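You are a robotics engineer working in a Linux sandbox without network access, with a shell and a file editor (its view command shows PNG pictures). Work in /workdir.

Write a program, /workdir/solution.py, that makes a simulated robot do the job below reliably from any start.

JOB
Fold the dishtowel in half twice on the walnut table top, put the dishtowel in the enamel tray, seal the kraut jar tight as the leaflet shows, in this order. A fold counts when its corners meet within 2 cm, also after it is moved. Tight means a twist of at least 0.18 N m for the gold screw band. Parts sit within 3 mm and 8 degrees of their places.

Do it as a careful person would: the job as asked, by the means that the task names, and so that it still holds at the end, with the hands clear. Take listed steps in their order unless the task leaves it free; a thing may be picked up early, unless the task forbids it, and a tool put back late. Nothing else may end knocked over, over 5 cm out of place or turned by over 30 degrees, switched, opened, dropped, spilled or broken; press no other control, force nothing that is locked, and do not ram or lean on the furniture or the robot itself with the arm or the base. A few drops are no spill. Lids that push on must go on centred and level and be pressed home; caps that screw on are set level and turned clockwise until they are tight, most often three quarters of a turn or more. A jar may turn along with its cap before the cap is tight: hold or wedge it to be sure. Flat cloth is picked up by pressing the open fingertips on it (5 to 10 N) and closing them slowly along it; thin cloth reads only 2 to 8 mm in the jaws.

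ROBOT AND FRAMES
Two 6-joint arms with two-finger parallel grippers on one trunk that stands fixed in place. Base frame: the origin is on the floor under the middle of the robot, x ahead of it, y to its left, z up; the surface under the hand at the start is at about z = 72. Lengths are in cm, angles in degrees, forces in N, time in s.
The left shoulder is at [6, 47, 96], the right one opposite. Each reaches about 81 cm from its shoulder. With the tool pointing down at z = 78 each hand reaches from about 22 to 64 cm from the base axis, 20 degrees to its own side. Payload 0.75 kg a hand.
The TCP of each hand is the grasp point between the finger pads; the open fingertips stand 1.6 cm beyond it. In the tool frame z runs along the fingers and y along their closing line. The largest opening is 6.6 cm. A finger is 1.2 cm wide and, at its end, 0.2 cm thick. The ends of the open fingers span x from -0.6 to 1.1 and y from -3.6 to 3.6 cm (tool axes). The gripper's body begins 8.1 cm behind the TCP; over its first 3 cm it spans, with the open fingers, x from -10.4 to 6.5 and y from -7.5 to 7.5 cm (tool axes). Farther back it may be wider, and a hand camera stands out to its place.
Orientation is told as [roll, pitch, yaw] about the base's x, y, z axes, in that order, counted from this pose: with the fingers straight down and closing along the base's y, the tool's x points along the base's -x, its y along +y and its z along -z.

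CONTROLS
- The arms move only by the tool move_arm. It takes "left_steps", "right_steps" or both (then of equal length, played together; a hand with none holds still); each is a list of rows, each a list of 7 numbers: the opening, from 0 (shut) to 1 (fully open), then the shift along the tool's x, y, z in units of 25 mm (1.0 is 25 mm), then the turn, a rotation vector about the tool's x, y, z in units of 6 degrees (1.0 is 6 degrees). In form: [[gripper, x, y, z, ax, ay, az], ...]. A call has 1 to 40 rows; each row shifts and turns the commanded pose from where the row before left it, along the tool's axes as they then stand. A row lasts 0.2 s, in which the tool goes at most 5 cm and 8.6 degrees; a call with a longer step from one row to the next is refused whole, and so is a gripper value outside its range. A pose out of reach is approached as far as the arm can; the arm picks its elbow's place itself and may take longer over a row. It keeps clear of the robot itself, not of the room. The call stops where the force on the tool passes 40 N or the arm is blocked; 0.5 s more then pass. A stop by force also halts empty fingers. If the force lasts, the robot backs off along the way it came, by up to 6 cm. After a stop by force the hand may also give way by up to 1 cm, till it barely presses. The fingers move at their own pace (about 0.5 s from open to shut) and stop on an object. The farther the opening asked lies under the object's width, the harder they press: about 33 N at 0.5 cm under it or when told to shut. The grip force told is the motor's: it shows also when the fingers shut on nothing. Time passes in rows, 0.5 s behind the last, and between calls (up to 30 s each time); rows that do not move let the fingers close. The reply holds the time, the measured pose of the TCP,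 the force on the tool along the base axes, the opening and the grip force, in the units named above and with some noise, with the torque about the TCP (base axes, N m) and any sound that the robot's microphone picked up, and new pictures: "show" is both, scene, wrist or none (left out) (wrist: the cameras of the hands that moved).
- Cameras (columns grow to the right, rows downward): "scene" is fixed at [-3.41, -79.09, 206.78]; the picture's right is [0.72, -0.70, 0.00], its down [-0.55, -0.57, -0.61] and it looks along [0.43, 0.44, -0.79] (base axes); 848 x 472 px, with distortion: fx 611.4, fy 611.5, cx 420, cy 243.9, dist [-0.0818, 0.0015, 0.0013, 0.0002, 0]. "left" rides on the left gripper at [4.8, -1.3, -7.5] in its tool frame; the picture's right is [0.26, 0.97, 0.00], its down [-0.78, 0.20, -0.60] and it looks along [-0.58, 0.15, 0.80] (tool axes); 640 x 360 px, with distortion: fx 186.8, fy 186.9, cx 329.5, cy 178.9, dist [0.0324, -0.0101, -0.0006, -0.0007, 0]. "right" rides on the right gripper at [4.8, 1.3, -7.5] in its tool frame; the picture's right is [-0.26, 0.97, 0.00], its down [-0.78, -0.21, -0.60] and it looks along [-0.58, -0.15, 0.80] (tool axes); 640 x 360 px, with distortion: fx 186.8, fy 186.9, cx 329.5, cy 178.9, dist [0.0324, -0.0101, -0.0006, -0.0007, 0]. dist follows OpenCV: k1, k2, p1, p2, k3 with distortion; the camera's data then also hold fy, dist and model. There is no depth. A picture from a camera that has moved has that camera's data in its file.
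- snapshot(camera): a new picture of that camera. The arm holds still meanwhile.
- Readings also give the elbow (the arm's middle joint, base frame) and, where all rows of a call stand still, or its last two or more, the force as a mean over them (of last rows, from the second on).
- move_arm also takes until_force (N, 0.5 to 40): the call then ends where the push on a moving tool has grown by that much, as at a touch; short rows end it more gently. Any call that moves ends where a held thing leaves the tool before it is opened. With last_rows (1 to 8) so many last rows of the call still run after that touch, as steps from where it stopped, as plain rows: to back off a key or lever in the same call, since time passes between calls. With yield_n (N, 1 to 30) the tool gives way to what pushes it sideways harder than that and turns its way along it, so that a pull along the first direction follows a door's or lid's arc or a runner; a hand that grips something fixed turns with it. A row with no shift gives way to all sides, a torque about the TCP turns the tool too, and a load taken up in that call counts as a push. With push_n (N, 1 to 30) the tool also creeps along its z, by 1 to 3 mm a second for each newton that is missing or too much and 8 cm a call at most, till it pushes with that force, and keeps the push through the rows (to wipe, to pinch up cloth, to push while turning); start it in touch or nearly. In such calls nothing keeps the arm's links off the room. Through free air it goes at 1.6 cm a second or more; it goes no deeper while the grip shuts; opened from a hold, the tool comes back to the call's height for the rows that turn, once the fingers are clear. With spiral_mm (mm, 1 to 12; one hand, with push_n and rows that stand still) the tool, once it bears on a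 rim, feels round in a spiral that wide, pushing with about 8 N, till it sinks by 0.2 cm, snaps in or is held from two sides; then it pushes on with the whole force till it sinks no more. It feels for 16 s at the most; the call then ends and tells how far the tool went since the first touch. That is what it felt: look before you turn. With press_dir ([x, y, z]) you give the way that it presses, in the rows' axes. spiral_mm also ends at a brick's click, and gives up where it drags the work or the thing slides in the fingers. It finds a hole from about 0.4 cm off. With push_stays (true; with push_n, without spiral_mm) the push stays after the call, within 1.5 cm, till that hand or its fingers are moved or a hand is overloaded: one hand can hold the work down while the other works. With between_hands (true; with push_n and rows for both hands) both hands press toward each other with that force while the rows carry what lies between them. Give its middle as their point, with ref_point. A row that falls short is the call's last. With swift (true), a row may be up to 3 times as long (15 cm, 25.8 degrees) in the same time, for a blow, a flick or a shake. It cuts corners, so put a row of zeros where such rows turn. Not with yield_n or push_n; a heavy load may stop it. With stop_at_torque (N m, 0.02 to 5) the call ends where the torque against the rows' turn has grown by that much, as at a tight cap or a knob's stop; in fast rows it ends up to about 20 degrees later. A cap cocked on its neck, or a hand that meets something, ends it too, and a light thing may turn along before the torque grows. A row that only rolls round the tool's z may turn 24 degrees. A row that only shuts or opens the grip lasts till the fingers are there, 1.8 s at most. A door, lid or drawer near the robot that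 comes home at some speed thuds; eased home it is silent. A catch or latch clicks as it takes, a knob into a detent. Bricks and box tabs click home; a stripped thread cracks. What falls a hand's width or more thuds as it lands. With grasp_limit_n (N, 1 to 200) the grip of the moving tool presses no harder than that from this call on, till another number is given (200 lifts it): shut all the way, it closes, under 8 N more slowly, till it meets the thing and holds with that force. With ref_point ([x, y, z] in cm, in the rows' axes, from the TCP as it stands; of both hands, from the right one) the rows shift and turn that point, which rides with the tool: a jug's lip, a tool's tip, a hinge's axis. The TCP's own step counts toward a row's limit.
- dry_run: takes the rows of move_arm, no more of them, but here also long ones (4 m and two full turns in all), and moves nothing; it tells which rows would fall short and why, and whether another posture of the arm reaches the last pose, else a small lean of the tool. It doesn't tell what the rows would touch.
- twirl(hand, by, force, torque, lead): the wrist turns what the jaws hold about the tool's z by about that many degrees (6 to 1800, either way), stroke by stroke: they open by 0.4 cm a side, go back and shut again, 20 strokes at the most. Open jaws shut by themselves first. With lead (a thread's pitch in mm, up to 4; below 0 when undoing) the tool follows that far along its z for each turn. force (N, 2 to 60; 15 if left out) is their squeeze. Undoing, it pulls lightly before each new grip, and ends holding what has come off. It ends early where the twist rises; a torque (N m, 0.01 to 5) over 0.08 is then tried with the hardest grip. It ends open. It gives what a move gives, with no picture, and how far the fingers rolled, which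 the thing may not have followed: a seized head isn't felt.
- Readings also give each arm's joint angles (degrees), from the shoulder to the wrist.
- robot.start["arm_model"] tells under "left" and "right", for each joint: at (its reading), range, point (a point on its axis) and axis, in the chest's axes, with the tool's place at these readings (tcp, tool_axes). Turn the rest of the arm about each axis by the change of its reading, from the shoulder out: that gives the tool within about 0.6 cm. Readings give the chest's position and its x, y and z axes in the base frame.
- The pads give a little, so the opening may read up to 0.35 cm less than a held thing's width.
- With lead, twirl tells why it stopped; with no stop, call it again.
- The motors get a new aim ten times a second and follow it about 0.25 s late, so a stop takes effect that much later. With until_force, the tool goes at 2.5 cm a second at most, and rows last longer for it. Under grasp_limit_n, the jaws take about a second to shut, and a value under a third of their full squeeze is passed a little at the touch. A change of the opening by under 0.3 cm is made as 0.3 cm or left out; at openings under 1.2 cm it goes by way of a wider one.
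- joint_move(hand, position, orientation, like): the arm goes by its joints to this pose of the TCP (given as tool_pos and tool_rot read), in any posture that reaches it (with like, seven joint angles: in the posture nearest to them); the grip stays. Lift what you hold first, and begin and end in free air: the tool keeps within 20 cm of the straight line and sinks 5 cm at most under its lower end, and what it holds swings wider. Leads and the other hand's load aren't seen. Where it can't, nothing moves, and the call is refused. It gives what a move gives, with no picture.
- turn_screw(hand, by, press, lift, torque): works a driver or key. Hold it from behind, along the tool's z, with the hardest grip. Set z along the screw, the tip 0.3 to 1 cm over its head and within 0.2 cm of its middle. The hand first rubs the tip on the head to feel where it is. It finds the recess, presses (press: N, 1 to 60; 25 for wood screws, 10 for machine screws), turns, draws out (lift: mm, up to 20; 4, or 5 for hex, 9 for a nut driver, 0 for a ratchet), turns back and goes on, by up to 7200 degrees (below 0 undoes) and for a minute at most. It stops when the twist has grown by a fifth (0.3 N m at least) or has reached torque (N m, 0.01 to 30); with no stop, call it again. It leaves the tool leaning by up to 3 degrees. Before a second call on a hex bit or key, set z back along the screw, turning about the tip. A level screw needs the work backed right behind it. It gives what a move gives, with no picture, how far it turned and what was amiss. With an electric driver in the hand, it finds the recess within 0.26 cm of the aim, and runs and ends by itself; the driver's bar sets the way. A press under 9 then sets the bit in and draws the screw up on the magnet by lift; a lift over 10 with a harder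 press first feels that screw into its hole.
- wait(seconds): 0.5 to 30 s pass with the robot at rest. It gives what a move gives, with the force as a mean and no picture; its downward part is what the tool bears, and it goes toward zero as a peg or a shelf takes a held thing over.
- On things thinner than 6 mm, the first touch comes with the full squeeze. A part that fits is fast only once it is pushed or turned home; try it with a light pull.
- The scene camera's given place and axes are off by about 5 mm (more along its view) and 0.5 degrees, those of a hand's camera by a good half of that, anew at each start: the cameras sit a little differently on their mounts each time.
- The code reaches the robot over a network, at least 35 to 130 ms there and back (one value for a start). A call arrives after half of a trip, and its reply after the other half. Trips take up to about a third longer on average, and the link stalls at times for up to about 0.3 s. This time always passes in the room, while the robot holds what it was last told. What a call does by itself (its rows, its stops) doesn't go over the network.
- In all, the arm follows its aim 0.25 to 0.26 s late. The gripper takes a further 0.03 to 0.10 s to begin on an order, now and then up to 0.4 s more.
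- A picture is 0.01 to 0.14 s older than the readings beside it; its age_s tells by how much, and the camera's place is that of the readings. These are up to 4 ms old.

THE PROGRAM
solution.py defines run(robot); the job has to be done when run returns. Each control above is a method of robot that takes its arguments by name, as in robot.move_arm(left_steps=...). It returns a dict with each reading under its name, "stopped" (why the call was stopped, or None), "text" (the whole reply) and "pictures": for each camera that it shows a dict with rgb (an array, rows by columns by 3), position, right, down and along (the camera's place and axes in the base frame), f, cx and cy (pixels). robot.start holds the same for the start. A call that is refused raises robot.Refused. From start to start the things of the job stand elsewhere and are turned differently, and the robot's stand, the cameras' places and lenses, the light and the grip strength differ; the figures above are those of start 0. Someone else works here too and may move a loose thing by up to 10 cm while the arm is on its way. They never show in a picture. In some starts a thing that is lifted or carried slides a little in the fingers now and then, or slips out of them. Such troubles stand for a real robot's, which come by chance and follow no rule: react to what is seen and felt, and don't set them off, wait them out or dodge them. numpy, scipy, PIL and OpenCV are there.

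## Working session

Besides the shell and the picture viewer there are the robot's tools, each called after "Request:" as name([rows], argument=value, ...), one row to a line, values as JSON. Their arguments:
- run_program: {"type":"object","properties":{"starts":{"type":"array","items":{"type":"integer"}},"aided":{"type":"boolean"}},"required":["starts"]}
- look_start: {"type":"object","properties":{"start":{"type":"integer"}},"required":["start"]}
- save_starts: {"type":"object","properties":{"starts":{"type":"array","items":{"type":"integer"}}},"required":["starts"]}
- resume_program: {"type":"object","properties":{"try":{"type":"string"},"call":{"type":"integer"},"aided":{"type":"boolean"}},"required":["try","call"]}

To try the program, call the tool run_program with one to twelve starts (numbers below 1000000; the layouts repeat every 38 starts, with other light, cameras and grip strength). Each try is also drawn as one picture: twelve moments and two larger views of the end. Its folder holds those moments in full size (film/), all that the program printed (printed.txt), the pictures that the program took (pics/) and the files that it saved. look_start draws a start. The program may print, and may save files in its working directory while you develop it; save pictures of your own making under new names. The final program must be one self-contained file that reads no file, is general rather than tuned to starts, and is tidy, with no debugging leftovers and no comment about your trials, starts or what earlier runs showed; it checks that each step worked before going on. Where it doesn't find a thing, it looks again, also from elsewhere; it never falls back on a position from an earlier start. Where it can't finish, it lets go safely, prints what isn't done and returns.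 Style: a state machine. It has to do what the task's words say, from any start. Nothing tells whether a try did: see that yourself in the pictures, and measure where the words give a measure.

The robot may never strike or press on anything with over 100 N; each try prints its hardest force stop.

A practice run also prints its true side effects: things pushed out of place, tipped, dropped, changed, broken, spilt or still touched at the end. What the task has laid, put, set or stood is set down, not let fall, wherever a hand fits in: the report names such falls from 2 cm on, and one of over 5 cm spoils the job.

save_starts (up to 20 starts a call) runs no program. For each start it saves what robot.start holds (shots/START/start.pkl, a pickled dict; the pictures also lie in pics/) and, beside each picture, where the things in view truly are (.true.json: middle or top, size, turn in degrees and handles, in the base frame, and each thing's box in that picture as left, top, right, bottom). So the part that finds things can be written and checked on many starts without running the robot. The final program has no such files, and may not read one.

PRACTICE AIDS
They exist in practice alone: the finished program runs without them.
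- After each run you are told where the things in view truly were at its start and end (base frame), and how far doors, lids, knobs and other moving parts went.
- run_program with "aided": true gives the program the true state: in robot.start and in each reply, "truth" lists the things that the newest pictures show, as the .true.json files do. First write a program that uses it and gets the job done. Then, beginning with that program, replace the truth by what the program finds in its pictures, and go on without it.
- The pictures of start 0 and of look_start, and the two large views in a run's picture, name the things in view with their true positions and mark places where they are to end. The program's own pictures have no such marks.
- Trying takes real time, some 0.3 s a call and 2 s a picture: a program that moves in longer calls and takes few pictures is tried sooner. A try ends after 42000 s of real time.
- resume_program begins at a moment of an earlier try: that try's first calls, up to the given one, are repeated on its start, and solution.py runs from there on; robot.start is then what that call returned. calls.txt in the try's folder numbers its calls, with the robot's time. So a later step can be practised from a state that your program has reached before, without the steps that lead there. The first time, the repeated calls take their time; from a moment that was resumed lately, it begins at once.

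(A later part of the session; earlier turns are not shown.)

View /workdir/v/a.png

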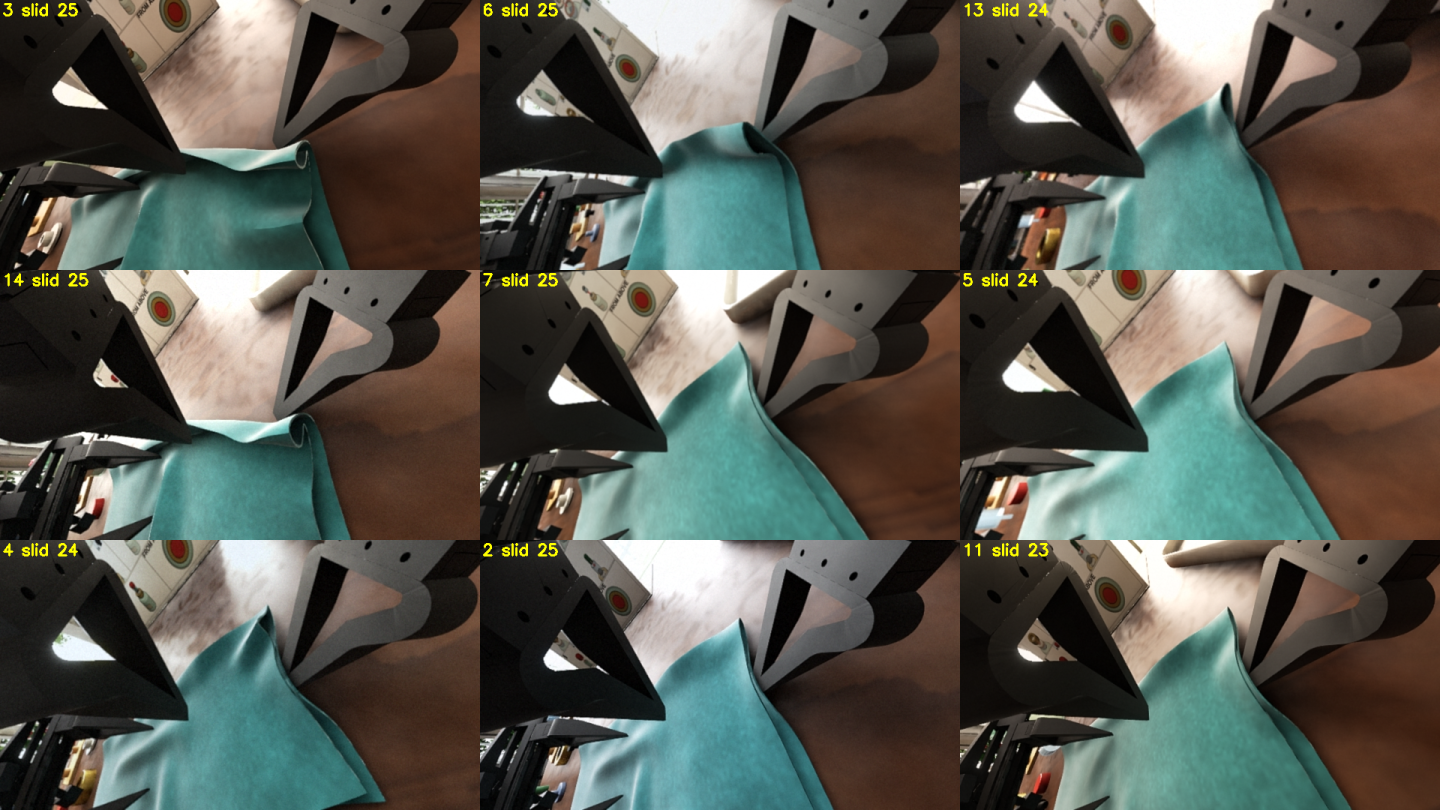

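```bash
cd /workdir; wc -l src/*.py dev/t1.py dev/z1.py dev/harness.py; cat src/h_towel.py
```

```text
   312 src/a_base.py
   270 src/b_view.py
   110 src/c_rig.py
   212 src/d_body.py
   137 src/e_scene.py
   260 src/f_hand.py
   263 src/g_seal.py
   465 src/h_towel.py
    38 dev/t1.py
    35 dev/z1.py
    57 dev/harness.py
  2159 total


# ---------------------------------------------------------------- the towel

LENGTH, WIDTH = 40.2, 29.8      # of the open towel
BREADTH = 14.5                  # of the strip that the first fold makes
PINCH = 5.0                     # from the ends of the first crease to the hands that hold it
DEPTH = 2.4                     # how far a finger reaches under an edge
INSET = 7.0                     # from the corners to where the strip's end is held
TRAIL = 33.5                    # from the hand that drags the strip to its other end
SLIDE_ROLL, SLIDE_DEPTH, LAND_ROLL, PITCH, POWER, CARRY, FLIP, RISE = 40, 2.4, 35, 0, 1.2, 'low', 1, 0


def level(v):
    return np.asarray(v, float) * (1, 1, 0)


def above(point, height):
    return at_height(point, TABLE + height)


def tip_way(point, heading, roll=0.0, tilt=0.0, opening=0.0):
    """The pose, and the opening, at which the lower fingertip is at a point."""
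    axes = tool_axes(heading, 0, roll) @ turn(-Y * tilt)
    tip = axes @ (0, -np.sign(roll) * opening / 2, FINGER) - UP * max(0.6 * axes[2, 0], -1.1 * axes[2, 0])
    return point - tip, axes, opening


def eased(arm, way):
    """A pose turned about its fingertips as little as brings it within reach."""
    tip = way[0] + FINGER * way[1][:, 2]
    for lean in range(0, 31, 3):
        axes = turn(np.cross(unit(level(tip - arm.shoulder)), UP) * lean) @ way[1]
        if arm.stretch(tip - FINGER * axes[:, 2], axes) > 3.2:
            break
    return tip - FINGER * axes[:, 2], axes, *way[2:]


def rolled_way(arm, point, heading, roll, tilt=0.0, opening=0.0):
    """As tip_way, with as much of the roll as the arm's reach allows."""
    ways = [tip_way(point, heading, roll * share, tilt, opening) for share in np.linspace(1, 0.05, 20)]
    return next((way for way in ways if arm.stretch(*way[:2]) > 3.3), None) or eased(arm, ways[-1])


def pressing(way, force):
    return *way, -UP * force


def towel_edge(views, start, end, reach=3.0, height=0.2):
    """Point and direction of the towel's outline near a stretch that has the towel on its left."""
    steps = np.arange(-reach - 0.6, reach + 0.6, 0.1)
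    points = np.linspace(above(start, height), above(end, height), 24)[:, None] + steps[:, None] * unit(np.cross(end - start, UP))
    towel, seen = from_above(views, points, "towel")
    signs = (2 * towel - 1) * (seen > 0.02)
    last = np.clip(np.cumsum(signs, 1).argmax(1), 5, len(steps) - 7)
    around = np.take_along_axis(signs, last[:, None] + np.arange(-5, 7), 1)
    points = points[np.arange(len(points)), last][(around[:, :6].mean(1) > 0.4) & (around[:, 6:].mean(1) < -0.4)]
    if len(points) < 6:
        raise Trouble("an edge of the towel is not where it should be")
    a, b = points[np.array(np.triu_indices(len(points), 3))]
    misses = np.abs(np.sum((points - a[:, None]) * unit(np.cross(b - a, UP))[:, None], -1))
    points = points[misses[np.minimum(misses, 0.4).sum(1).argmin()] < 0.4]
    along = np.linalg.svd(points - points.mean(0))[2][0]
    return level(points.mean(0)), unit(level(along)) * np.sign(along @ (end - start))


def crossing(first, second):
    return first[0] + first[1] * np.cross(second[0] - first[0], second[1])[2] / np.cross(first[1], second[1])[2]


class Patch:
    """A rectangle on the table. Its length runs along its heading; the towel's open edge is on its left."""

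    def __init__(self, middle, heading, length, breadth):
        self.middle, self.heading, self.length, self.breadth = level(middle), heading, length, breadth
        self.along, self.across = toward(heading), toward(heading + 90)

    def at(self, along, across=0.0):
        return self.middle + along * self.along + across * self.across

    def corners(self):
        return [self.at(a * self.length / 2, b * self.breadth / 2) for a, b in ((-1, -1), (1, -1), (1, 1), (-1, 1))]

    def points(self):
        spread = grid((-0.5, -0.5), (0.51, 0.51), 1 / 12, 0).reshape(-1, 3) * (self.length, self.breadth, 0)
        return above(self.middle, 0.7) + spread @ turn(UP * self.heading).T

    def fitted(self, views, reach=3.0, heights=(0.2,) * 4):
        """The rectangle nearest to the towel's outline."""
        corners = self.corners()
        edges = [towel_edge(views, 0.92 * a + 0.08 * b, 0.08 * a + 0.92 * b, reach, height)
                 for a, b, height in zip(corners, np.roll(corners, -1, 0), heights)]
        a, b, c, d = (crossing(edges[k - 1], edges[k]) for k in range(4))
        along = unit(b - a + c - d)
        return Patch((a + b + c + d) / 4, bearing(along), norm(b - a + c - d) / 2, np.cross(along, d - a + c - b)[2] / 2)


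class Folder:
    """Folds the towel twice and lays it in the tray.

    Both hands pinch up the towel's middle line and lay the doubled sheet down as a strip. The right
    hand slides a finger round to the strip's end and turns that end over onto the other. It then
    takes the second crease, so that the packet hangs, and lays it in the tray.
    """

    def __init__(self, handler):
        self.handler, self.rig, self.scene = handler, handler.rig, handler.scene
        self.left, self.right = self.rig.arms
        self.patch = None       # the towel, strip or packet, as it lies

    def clearance(self, patch):
        """How far a patch is from the nearest thing, or from overhanging the table."""
        points = patch.points()
        hands = [name for name in self.scene.boxes if name.startswith("hand")]
        return min(self.scene.gaps(points, hands).min(), points[:, 0].min() - self.scene.near_edge + 1.5)

    def fits(self, arm, way):
        return arm.stretch(*way[:2]) > 3 and self.scene.room(way[:2], way[2]) >= 0 and arm.reaches(*way[:2])

    def park(self, arm):
        side = np.sign(arm.shoulder[1])
        self.handler.travel(arm, (np.array([33, 30 * side, 95.0]), tool_axes(-45 * side, 10)), JAWS)

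    def look_down(self, arm, spot, distance=24, steep=10, heading=None):
        return self.handler.look_at(arm, above(spot, 0), distance, steep, bearing(spot - arm.shoulder) if heading is None else heading)

    def upright_way(self, arm, point, heading, opening, ways=()):
        """The pose with both fingertips at a point that is tipped no more than reach and room ask."""
        for tilt in (*range(0, 44, 3), -4, -8):
            way = tip_way(above(point, 0.3), heading, 0, tilt, opening)
            if arm.stretch(*way[:2]) > 3.6 and self.fits(arm, way):
                return tilt
        return None

    def find(self, views):
        middle, axes, contrast = find_rectangle(views, "towel", (WIDTH, LENGTH), TABLE, ((14, -50), (82, 45)))
        if contrast < 0.5:
            raise Trouble("the towel is not to be seen lying open")
        self.patch = Patch(middle, bearing(axes[:, 1]), LENGTH, WIDTH).fitted(views)

    # The first fold

    def holds(self, patch, offset=0.0):
        """For each hand its point on a line along the patch, and its heading."""
        return {arm: (patch.at(side * (LENGTH / 2 - PINCH), offset), patch.heading - 90 - 90 * side)
                for arm, side in ((self.left, 1), (self.right, -1))}

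    def pinch(self):
        """Pinch up the towel's middle line near both its ends. Returns how each hand is tipped."""
        rig, tilts = self.rig, {}
        for arm in rig.arms:
            self.handler.plan_for(arm)
            point, heading = self.holds(self.patch)[arm]
            tilts[arm] = self.upright_way(arm, point, heading, 6.0)
            if tilts[arm] is None:
                raise Trouble("there is no room to pinch the towel")

        def way(arm, height, opening=6.0):
            point, heading = self.holds(self.patch)[arm]
            return eased(arm, tip_way(above(point, height), heading, 0, tilts[arm], opening))

        for arm in rig.arms:
            self.handler.travel(arm, way(arm, 14)[:2], 6.0)
        self.patch = self.patch.fitted([rig.look(arm) for arm in rig.arms])
        note(self, 'flat') #DEV
        rig.move({arm: [way(arm, 6), way(arm, 3)] for arm in rig.arms}, still=1)
        rig.settle(rig.arms, 0.2, 2)
        empty = rig.arms
        for force in (13, 18, 22):
            rig.move({arm: [way(arm, 0.2), pressing(way(arm, 0.2), force)] for arm in empty}, speed=5, free=False, still=1, may_stop=True)
            rig.grip(empty, 4.5, 3, 1.5, 0, 0, grasp_limit_n=200)
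            if rig.stopped:
                rig.grip(empty, 0, 0)
            rig.move({arm: [way(arm, 0.2, 0), way(arm, 1.4, 0)] for arm in empty}, speed=6, free=False, still=1, may_stop=True)
            empty = [arm for arm in rig.arms if arm.width < 0.1]
            if not empty:
                return tilts
            rig.grip(empty, 6.0, 6.0)
        raise Trouble("the towel does not come up in the fingers")

    def end_way(self, strip, inset, opening, tilt=0.0):
        """The right hand with a finger under the strip's right end, this far from the corners."""
        point = strip.at(DEPTH - LENGTH / 2, BREADTH / 2 - inset)
        return tip_way(above(point, 0.4), strip.heading - 90, SLIDE_ROLL, tilt, opening)

    def landing_way(self, end, heading, roll):
        return tip_way(above(end - DEPTH * toward(heading), 1.0), heading - 90, -roll, PITCH)

    def landing_roll(self, end, heading):
        """How far the right hand can roll over where it lays one end of the strip on the other."""
        return next((roll for roll in range(LAND_ROLL, 0, -3) if self.right.stretch(*self.landing_way(end, heading, roll)[:2]) > 3.5), -20)

    def second_place(self, strip):
        """Cost and place for the strip's left end during the second fold: near the right hand, off the tray."""
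        options = []
        for drag in range(2, 26, 2):
            end = strip.at(LENGTH / 2 - drag)
            gap = self.scene.boxes["tray"].distance(Patch(end - 20 * strip.along, strip.heading, 1, BREADTH).points()).min()
            if gap < 1:
                break
            options.append((LAND_ROLL - self.landing_roll(end, strip.heading) + 6 * (gap < 6) + 0.1 * drag, end))
        return min(options, key=lambda option: option[0], default=(99, None))

    def strip_place(self):
        """Where the first fold is best laid."""
        options = []
        for x, y, heading in itertools.product(np.arange(31, 50, 1.5), np.arange(-7, 7.1, 1), (82, 90, 98)):
            strip = Patch((x, self.patch.middle[1] + y, 0), heading, LENGTH + 1.4, BREADTH + 1)
            if (gap := self.clearance(strip)) > 0.4:
                cost = 8 * max(2.5 - gap, 0) + 0.4 * abs(x - 35.5) + 0.5 * abs(y) + 0.2 * abs(heading - 90)
                options.append((cost + self.second_place(strip)[0], strip))
        for _, strip in sorted(options, key=lambda option: option[0]):
            if all(self.fits(self.right, self.end_way(strip, inset, JAWS)) for inset in (INSET, BREADTH - 3)):
                return strip
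        return None

    def lay_strip(self, strip, tilts):
        """Lift the pinched line till the sheet hangs doubled, and lay the sheet down away from the robot."""
        rig, start, hang = self.rig, self.patch, WIDTH / 2 - 2

        def stage(middle, heading, height, roll=0.0):
            line = Patch(middle, heading, 0, 0)
            return {arm: eased(arm, tip_way(above(point + 0.35 * unit(point - line.middle), height), facing,
                                            roll * np.sign(arm.shoulder[1]), tilts[arm]))
                    for arm, (point, facing) in self.holds(line).items()}

        def play(stages, **options):
            rig.move({arm: [step[arm] for step in stages] for arm in rig.arms}, free=False, **options)

        last = strip.at(0, 1.7 - BREADTH / 2)
        first = last + (hang + 4) * strip.across
        play([stage(start.middle, start.heading, height) for height in (4, hang / 2, hang + 2)], speed=9)
        play([stage(start.middle + (first - start.middle) * share, start.heading + (strip.heading - start.heading) * share,
                    hang + 4 - 2 * (share == 1), -10 * share) for share in (0.2, 0.7, 1)], speed=10, still=3)
        play([stage(last + back * strip.across, strip.heading, height, roll) for back, height, roll
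              in ((hang + 4, hang + 1.2, -10), (hang + 1, hang - 1.8, -10), (hang - 3, hang - 4.5, 0), (2, 3, 0), (0, 0.8, 0))], speed=8)
        self.patch = Patch(strip.middle, strip.heading, LENGTH, BREADTH)

    def fold_once(self):
        strip = self.strip_place()
        if not strip:
            raise Trouble("there is no room to lay the first fold")
        log('strip', strip.middle, strip.heading, self.clearance(strip), self.second_place(strip)) #DEV
        self.lay_strip(strip, self.pinch())
        views = [self.rig.look(arm) for arm in self.rig.arms]
        note(self, 'laid') #DEV

    # The second fold

    def pin(self):
        """The left hand lets go of the crease and holds the strip down near its middle."""
        rig, arm, strip = self.rig, self.left, self.patch
        rig.grip([arm], 1.5, 3)
        rig.move({arm: [raised(arm.goal, 1.5), eased(arm, raised(arm.goal, 4)), eased(arm, (*raised(arm.goal, 8), JAWS))]}, speed=10)
        self.handler.plan_for(arm)
        for along in range(-4, 15, 2):
            point = strip.at(along, 0.5)
            tilt = next((tilt for tilt in range(6, 40, 4) if self.fits(arm, tip_way(above(point, 0.3), strip.heading - 180, 0, tilt, JAWS))), None)
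            if tilt:
                ways = [eased(arm, tip_way(above(point, height), strip.heading - 180, 0, tilt, JAWS)) for height in (8, 3, 0.3)]
                log('pin', along, tilt) #DEV
                view, = rig.move_and_look({arm: ways[:1]})
                rig.move({arm: ways[1:] + [pressing(ways[2], 8)]}, speed=6, free=False, may_stop=True)
                return ways
        raise Trouble("there is no room to hold the strip down")

    def take_end(self):
        """Slide the finger that is under the crease round to the middle of the strip's end, and grip there."""
        rig, arm = self.rig, self.right
        pin = self.pin()
        note(self, 'pinned') #DEV
        strip = self.patch
        start = level(arm.goal[0] + FINGER * arm.goal[1][:, 2])
        bend = strip.at(SLIDE_DEPTH - LENGTH / 2, (start - strip.middle) @ strip.across)
        end = strip.at(SLIDE_DEPTH - LENGTH / 2, BREADTH / 2 - INSET)

        def way(point, swung, opening=JAWS):
            return rolled_way(arm, above(point, 0.4), strip.heading - swung, SLIDE_ROLL, 0, opening)

        rig.move({arm: [way(start, 0, 0)]}, speed=8, free=False)
        rig.move({arm: [way(start, 0)]}, speed=6, free=False, still=2, may_stop=True)
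        rig.move({arm: [way(bend + (end - bend) * share, swung) for swung, share in ((15, 0), (35, 0), (55, 0.03), (72, 0.12), (85, 0.4))]},
                 speed=8, free=False)
        view, = rig.move_and_look({arm: [way(end, 90)]}, speed=5, free=False)
        note(self, 'slid', [view]) #DEV
        rig.move({arm: [self.end_way(strip, INSET, JAWS * share, PITCH) for share in (1, 0.66, 0.33, 0)]},
                 speed=3, free=False, still=3, may_stop=True)
        if rig.stopped:
            rig.grip([arm], 0, 0)
        self.inset, self.depth = INSET, DEPTH
        rig.move({self.left: [pin[2], pin[1], pin[0]]}, speed=10, free=False)
        note(self, 'gripped', rig.look(arm)) #DEV
        if arm.width < 0.15:
            raise Trouble("the strip's end is not in the fingers")

    def left_end(self, views, guess):
        """The corner at the strip's left end, and the strip's heading."""
        corner = guess.at(0, BREADTH / 2)
        side = towel_edge(views, corner - 1.5 * guess.along, corner - 13 * guess.along, 4)
        return crossing(side, towel_edge(views, corner - 12 * guess.across, corner - 1.5 * guess.across, 5)), bearing(-side[1])

    def turn_over(self):
        """Drag the strip toward the right hand, then lay the held end on the other."""
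        rig, arm, strip = self.rig, self.right, self.patch
        start, end = level(arm.goal[0] + FINGER * arm.goal[1][:, 2]), self.second_place(strip)[1]
        far = start + strip.along * ((end - start) @ strip.along - TRAIL)
        self.park(self.left)
        rig.move({arm: [tip_way(above(point, height), strip.heading - 90, roll, PITCH) for point, height, roll
                        in ((start + 2 * strip.along, 6, 30), ((start + far) / 2 + 2 * strip.along, 12, 28), (far, 15, 25))]},
                 speed=10, free=False)
        views = [self.look_down(self.left, end - 2 * strip.along + 3 * strip.across, 22, 30, -70)]
        note(self, 'dragged', views) #DEV
        corner, heading = self.left_end(views, Patch(end, strip.heading, 0, 0))
        corner = true_left(self, corner, heading) #DEV
        self.park(self.left)
        target = corner - 0.65 * toward(heading) - (self.inset + 0.4) * toward(heading + 90)
        heading = bearing(target - far)
        along, flap = toward(heading), LENGTH / 2 - self.depth - 1
        target -= self.depth * along
        log('landing', target, heading, self.landing_roll(target + DEPTH * along, heading)) #DEV

        def way(share):
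            point = above(target - along * flap * (1 - share), 1.0 + (flap - 0.6) * (1 - share ** POWER) ** (1 / POWER))
            return rolled_way(arm, point, heading - 90, -min(LAND_ROLL, 75 * share), PITCH)

        rig.move({arm: [tip_way(above(target - along * (flap + 7), flap + 0.8), heading - 90, 15, PITCH)] + [way(share) for share in (0, 0.15, 0.3, 0.45)]},
                 speed=9, free=False)
        note(self, 'falling', rig.look(arm)) #DEV
        rig.move({arm: [way(share) for share in (0.6, 0.75, 0.87, 0.95, 1)]}, speed=7, free=False, still=1)
        note(self, 'landed', rig.look(arm)) #DEV
        rig.move({arm: [rolled_way(arm, above(target + along * out, height), heading - 90, -LAND_ROLL * share, PITCH, opening)
                        for out, height, share, opening in ((0, 1, 1, 1.2), (0, 1, 1, 2.5), (self.depth + 0.7, 1.2, 1, 2.5), (self.depth + 1, 7, 0.5, JAWS))]},
                 speed=5, free=False)
        self.patch = Patch(corner - 10 * along - toward(heading + 90) * BREADTH / 2, heading, 20, BREADTH)

    def inspect_packet(self, floor=0.0):
        packet = self.patch
        views = [self.look_down(self.right, packet.at(-3, 2), 22)]
        corner = packet.at(packet.length / 2, BREADTH / 2)
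        views += [self.look_down(self.right, corner, 14, 35, packet.heading - spin) for spin in (90, 130)]
        note(self, 'packet', views) #DEV
        self.patch = packet.fitted(views, 3, np.add((1, 0.3, 0.3, 1.2), floor))
        note(self, 'fitted') #DEV

    def fold_again(self):
        self.take_end()
        self.turn_over()
        self.inspect_packet()

    # Into the tray

    def scoop_way(self, packet, depth, height=0.3, opening=6.0):
        """The right hand with a finger this far under the second crease."""
        return tip_way(above(packet.at(depth - packet.length / 2), height), packet.heading - 90, 32, 0, opening)

    def shove(self, goal):
        """Press on the packet and slide it to another place."""
        rig, arm, packet = self.rig, self.right, self.patch
        tilts = [self.upright_way(arm, patch.at(-2), patch.heading - 90, 5.0) for patch in (packet, goal)]
        if None in tilts:
            raise Trouble("the packet cannot be slid there")
        first, last = ([eased(arm, tip_way(above(patch.at(-2), height), patch.heading - 90, 0, max(tilts), 5.0)) for height in (7, 0.5)]
                       for patch in (packet, goal))
        log('shove', goal.middle - packet.middle, goal.heading - packet.heading, tilts) #DEV
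        self.handler.travel(arm, first[0][:2], 5.0)
        rig.move({arm: [first[1], pressing(first[1], 7), pressing(last[1], 7), last[1], last[0]]}, speed=6, free=False)
        self.patch = goal
        self.inspect_packet()

    def make_way(self):
        """Slide the packet off the tray if a finger cannot get under its crease."""
        packet = self.patch
        self.handler.plan_for(self.right)
        shift = next((shift for shift in range(12) if self.fits(self.right, self.scoop_way(packet, shift - 1.8))), None)
        if shift is None:
            raise Trouble("there is no room to take the packet")
        if shift:
            self.shove(Patch(packet.at(shift + 1), packet.heading, packet.length, packet.breadth))

    def square_up(self):
        """Slide the packet to where its crease faces the tray's long side."""
        tray, packet = self.scene.boxes["tray"], self.patch
        out = tray.axes[:, 1] * np.sign(tray.axes[1, 1])
        self.handler.plan_for(self.right)
        for aside, gap in itertools.product((-2, -3.5, -5), (7, 6, 8, 10)):
            goal = Patch(tray.middle + out * (11 + gap + packet.length / 2) + aside * np.cross(out, UP), bearing(out), packet.length, packet.breadth)
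            if (self.clearance(goal) > 1 and self.fits(self.right, self.scoop_way(goal, -2.5))
                    and self.upright_way(self.right, goal.at(-2), goal.heading - 90, 5.0) is not None):
                return self.shove(goal)
        raise Trouble("there is no room for the packet beside the tray")

    def scoop(self):
        rig, arm, packet = self.rig, self.right, self.patch
        self.handler.travel(arm, self.scoop_way(packet, -1.8, 3)[:2], 6.0)
        rig.move({arm: [self.scoop_way(packet, -1.8)]}, speed=4, still=1)
        rig.settle([arm], 0.1, 3)
        rig.move({arm: [self.scoop_way(packet, DEPTH + 0.2)]}, speed=4, free=False, still=1, may_stop=True)
        note(self, 'scooped', rig.look(arm)) #DEV
        rig.move({arm: [self.scoop_way(packet, DEPTH + 0.2, 0.4 + RISE * (1 - opening / 6), opening) for opening in (4.8, 3.6, 2.4, 1.2, 0)]},
                 speed=2, free=False, still=3, may_stop=True)
        if rig.stopped:
            rig.grip([arm], 0, 0)
        note(self, 'taken', rig.look(arm)) #DEV

    def drag_in(self):
        rig, arm, tray = self.rig, self.right, self.scene.boxes["tray"]
        self.square_up()
        self.scoop()
        packet = self.patch
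        out = tray.axes[:, 1] * np.sign(tray.axes[1, 1])
        start = packet.at(DEPTH - packet.length / 2)
        end = start + out * ((tray.middle - start) @ out - 8.3)

        def way(point, height, roll, opening=0):
            return eased(arm, tip_way(above(point, height), bearing(out) - 90, roll, 0, opening))

        rig.move({arm: [way(start, 3, 32), way(start - 2 * out, 5.5, 35), way(end + 8 * out, 5.5, 35)]}, speed=6, free=False)
        note(self, 'hanging', rig.look(arm)) #DEV
        rig.move({arm: [way(end + 0.5 * out, 4.5, 30), way(end, 3, 22), way(end, 1.6, 14)]}, speed=6, free=False, still=1)
        note(self, 'down', rig.look(arm)) #DEV
        rig.move({arm: [way(end, 1.6, 14, 1.5), way(end, 1.6, 14, 3.5), way(end - 1.3 * out, 3.3, 25, 3.5), way(end - 3 * out, 5, 25, 3.5), way(end - 3 * out, 9, 10, JAWS)]},
                 speed=6, free=False)
        self.patch = Patch(end + out * (packet.length / 2 - DEPTH), bearing(out), packet.length, BREADTH)

    def tray_ways(self):
        """Poses that lay the hanging packet along the tray, from first to last."""
        tray, hang = self.scene.boxes["tray"], self.patch.length - DEPTH
        nearer = -tray.axes[:, 0] * np.sign(tray.axes[0, 0])
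        for back, roll in itertools.product((-nearer, nearer), (32, 25, 15, 5)):
            end = tray.middle + back * (self.patch.length / 2 - DEPTH + 0.5)
            rim = -13.3 - (self.patch.length / 2 - DEPTH + 0.5)
            steps = ((rim - 3, hang + 5, 0), (rim - 2.5, hang + 1, 0), (rim + 4, hang, 0.5), (rim + 8, hang - 2.7, 1),
                     (rim + 12, hang - 7.5, 1), (rim + 15, 6, 1), (-1.5, 4.5, 1))
            if CARRY == 'floor':
                steps = ((rim + 2, hang + 5, 0), (rim + 2.5, hang + 1.5, 0.2), (rim + 6, hang - 0.2, 0.5), (rim + 10, hang - 3, 0.8),
                         (rim + 14, hang - 7, 1), (rim + 17, 7, 1), (-1.5, 4, 1))
            steps = [(*step, 0) for step in steps] + [(0, 1.5, 1, 0), (0, 1.3, 1, 1.5), (0, 1.3, 1, 3.5), (2.3, 2.6, 1, 3.5), (3.2, 7, 0.5, JAWS)]
            ways = [eased(self.right, tip_way(above(end + back * out, height), bearing(back) + 90 * FLIP, FLIP * roll * share, 0, opening))
                    for out, height, share, opening in steps]
            if all(self.fits(self.right, way) for way in ways[:1] + ways[7:]):
                log('tray', back, roll) #DEV
                return ways, Patch(tray.middle + 0.5 * back, bearing(-back), self.patch.length, BREADTH)
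        raise Trouble("there is no way to lay the packet in the tray")

    def hang_in(self):
        rig, arm = self.rig, self.right
        self.make_way()
        packet, (ways, laid) = self.patch, self.tray_ways()
        self.scoop()
        hang = packet.length - DEPTH
        rig.move({arm: [eased(arm, tip_way(above(packet.at(DEPTH + on - packet.length / 2), height), packet.heading - 90, roll))
                        for on, height, roll in ((0.7, 3.5, 20), (3, 0.55 * hang, 5), (0.6 * hang, hang + 3, 0), (0.6 * hang, hang + 5, 0))]},
                 speed=10, free=False)
        rig.move({arm: ways[:1]}, speed=9, free=False, still=5)
        self.patch = laid
        note(self, 'hanging', rig.look(arm)) #DEV
        rig.move({arm: ways[1:5]}, speed=7, free=False)
        note(self, 'halfway', rig.look(arm)) #DEV
        rig.move({arm: ways[5:8]}, speed=7, free=False, still=1)
        note(self, 'down', rig.look(arm)) #DEV
        rig.move({arm: ways[8:]}, speed=6, free=False)

    def carry(self):
        self.drag_in() if CARRY == 'low' else self.hang_in()
        self.inspect_packet(0.4)
```

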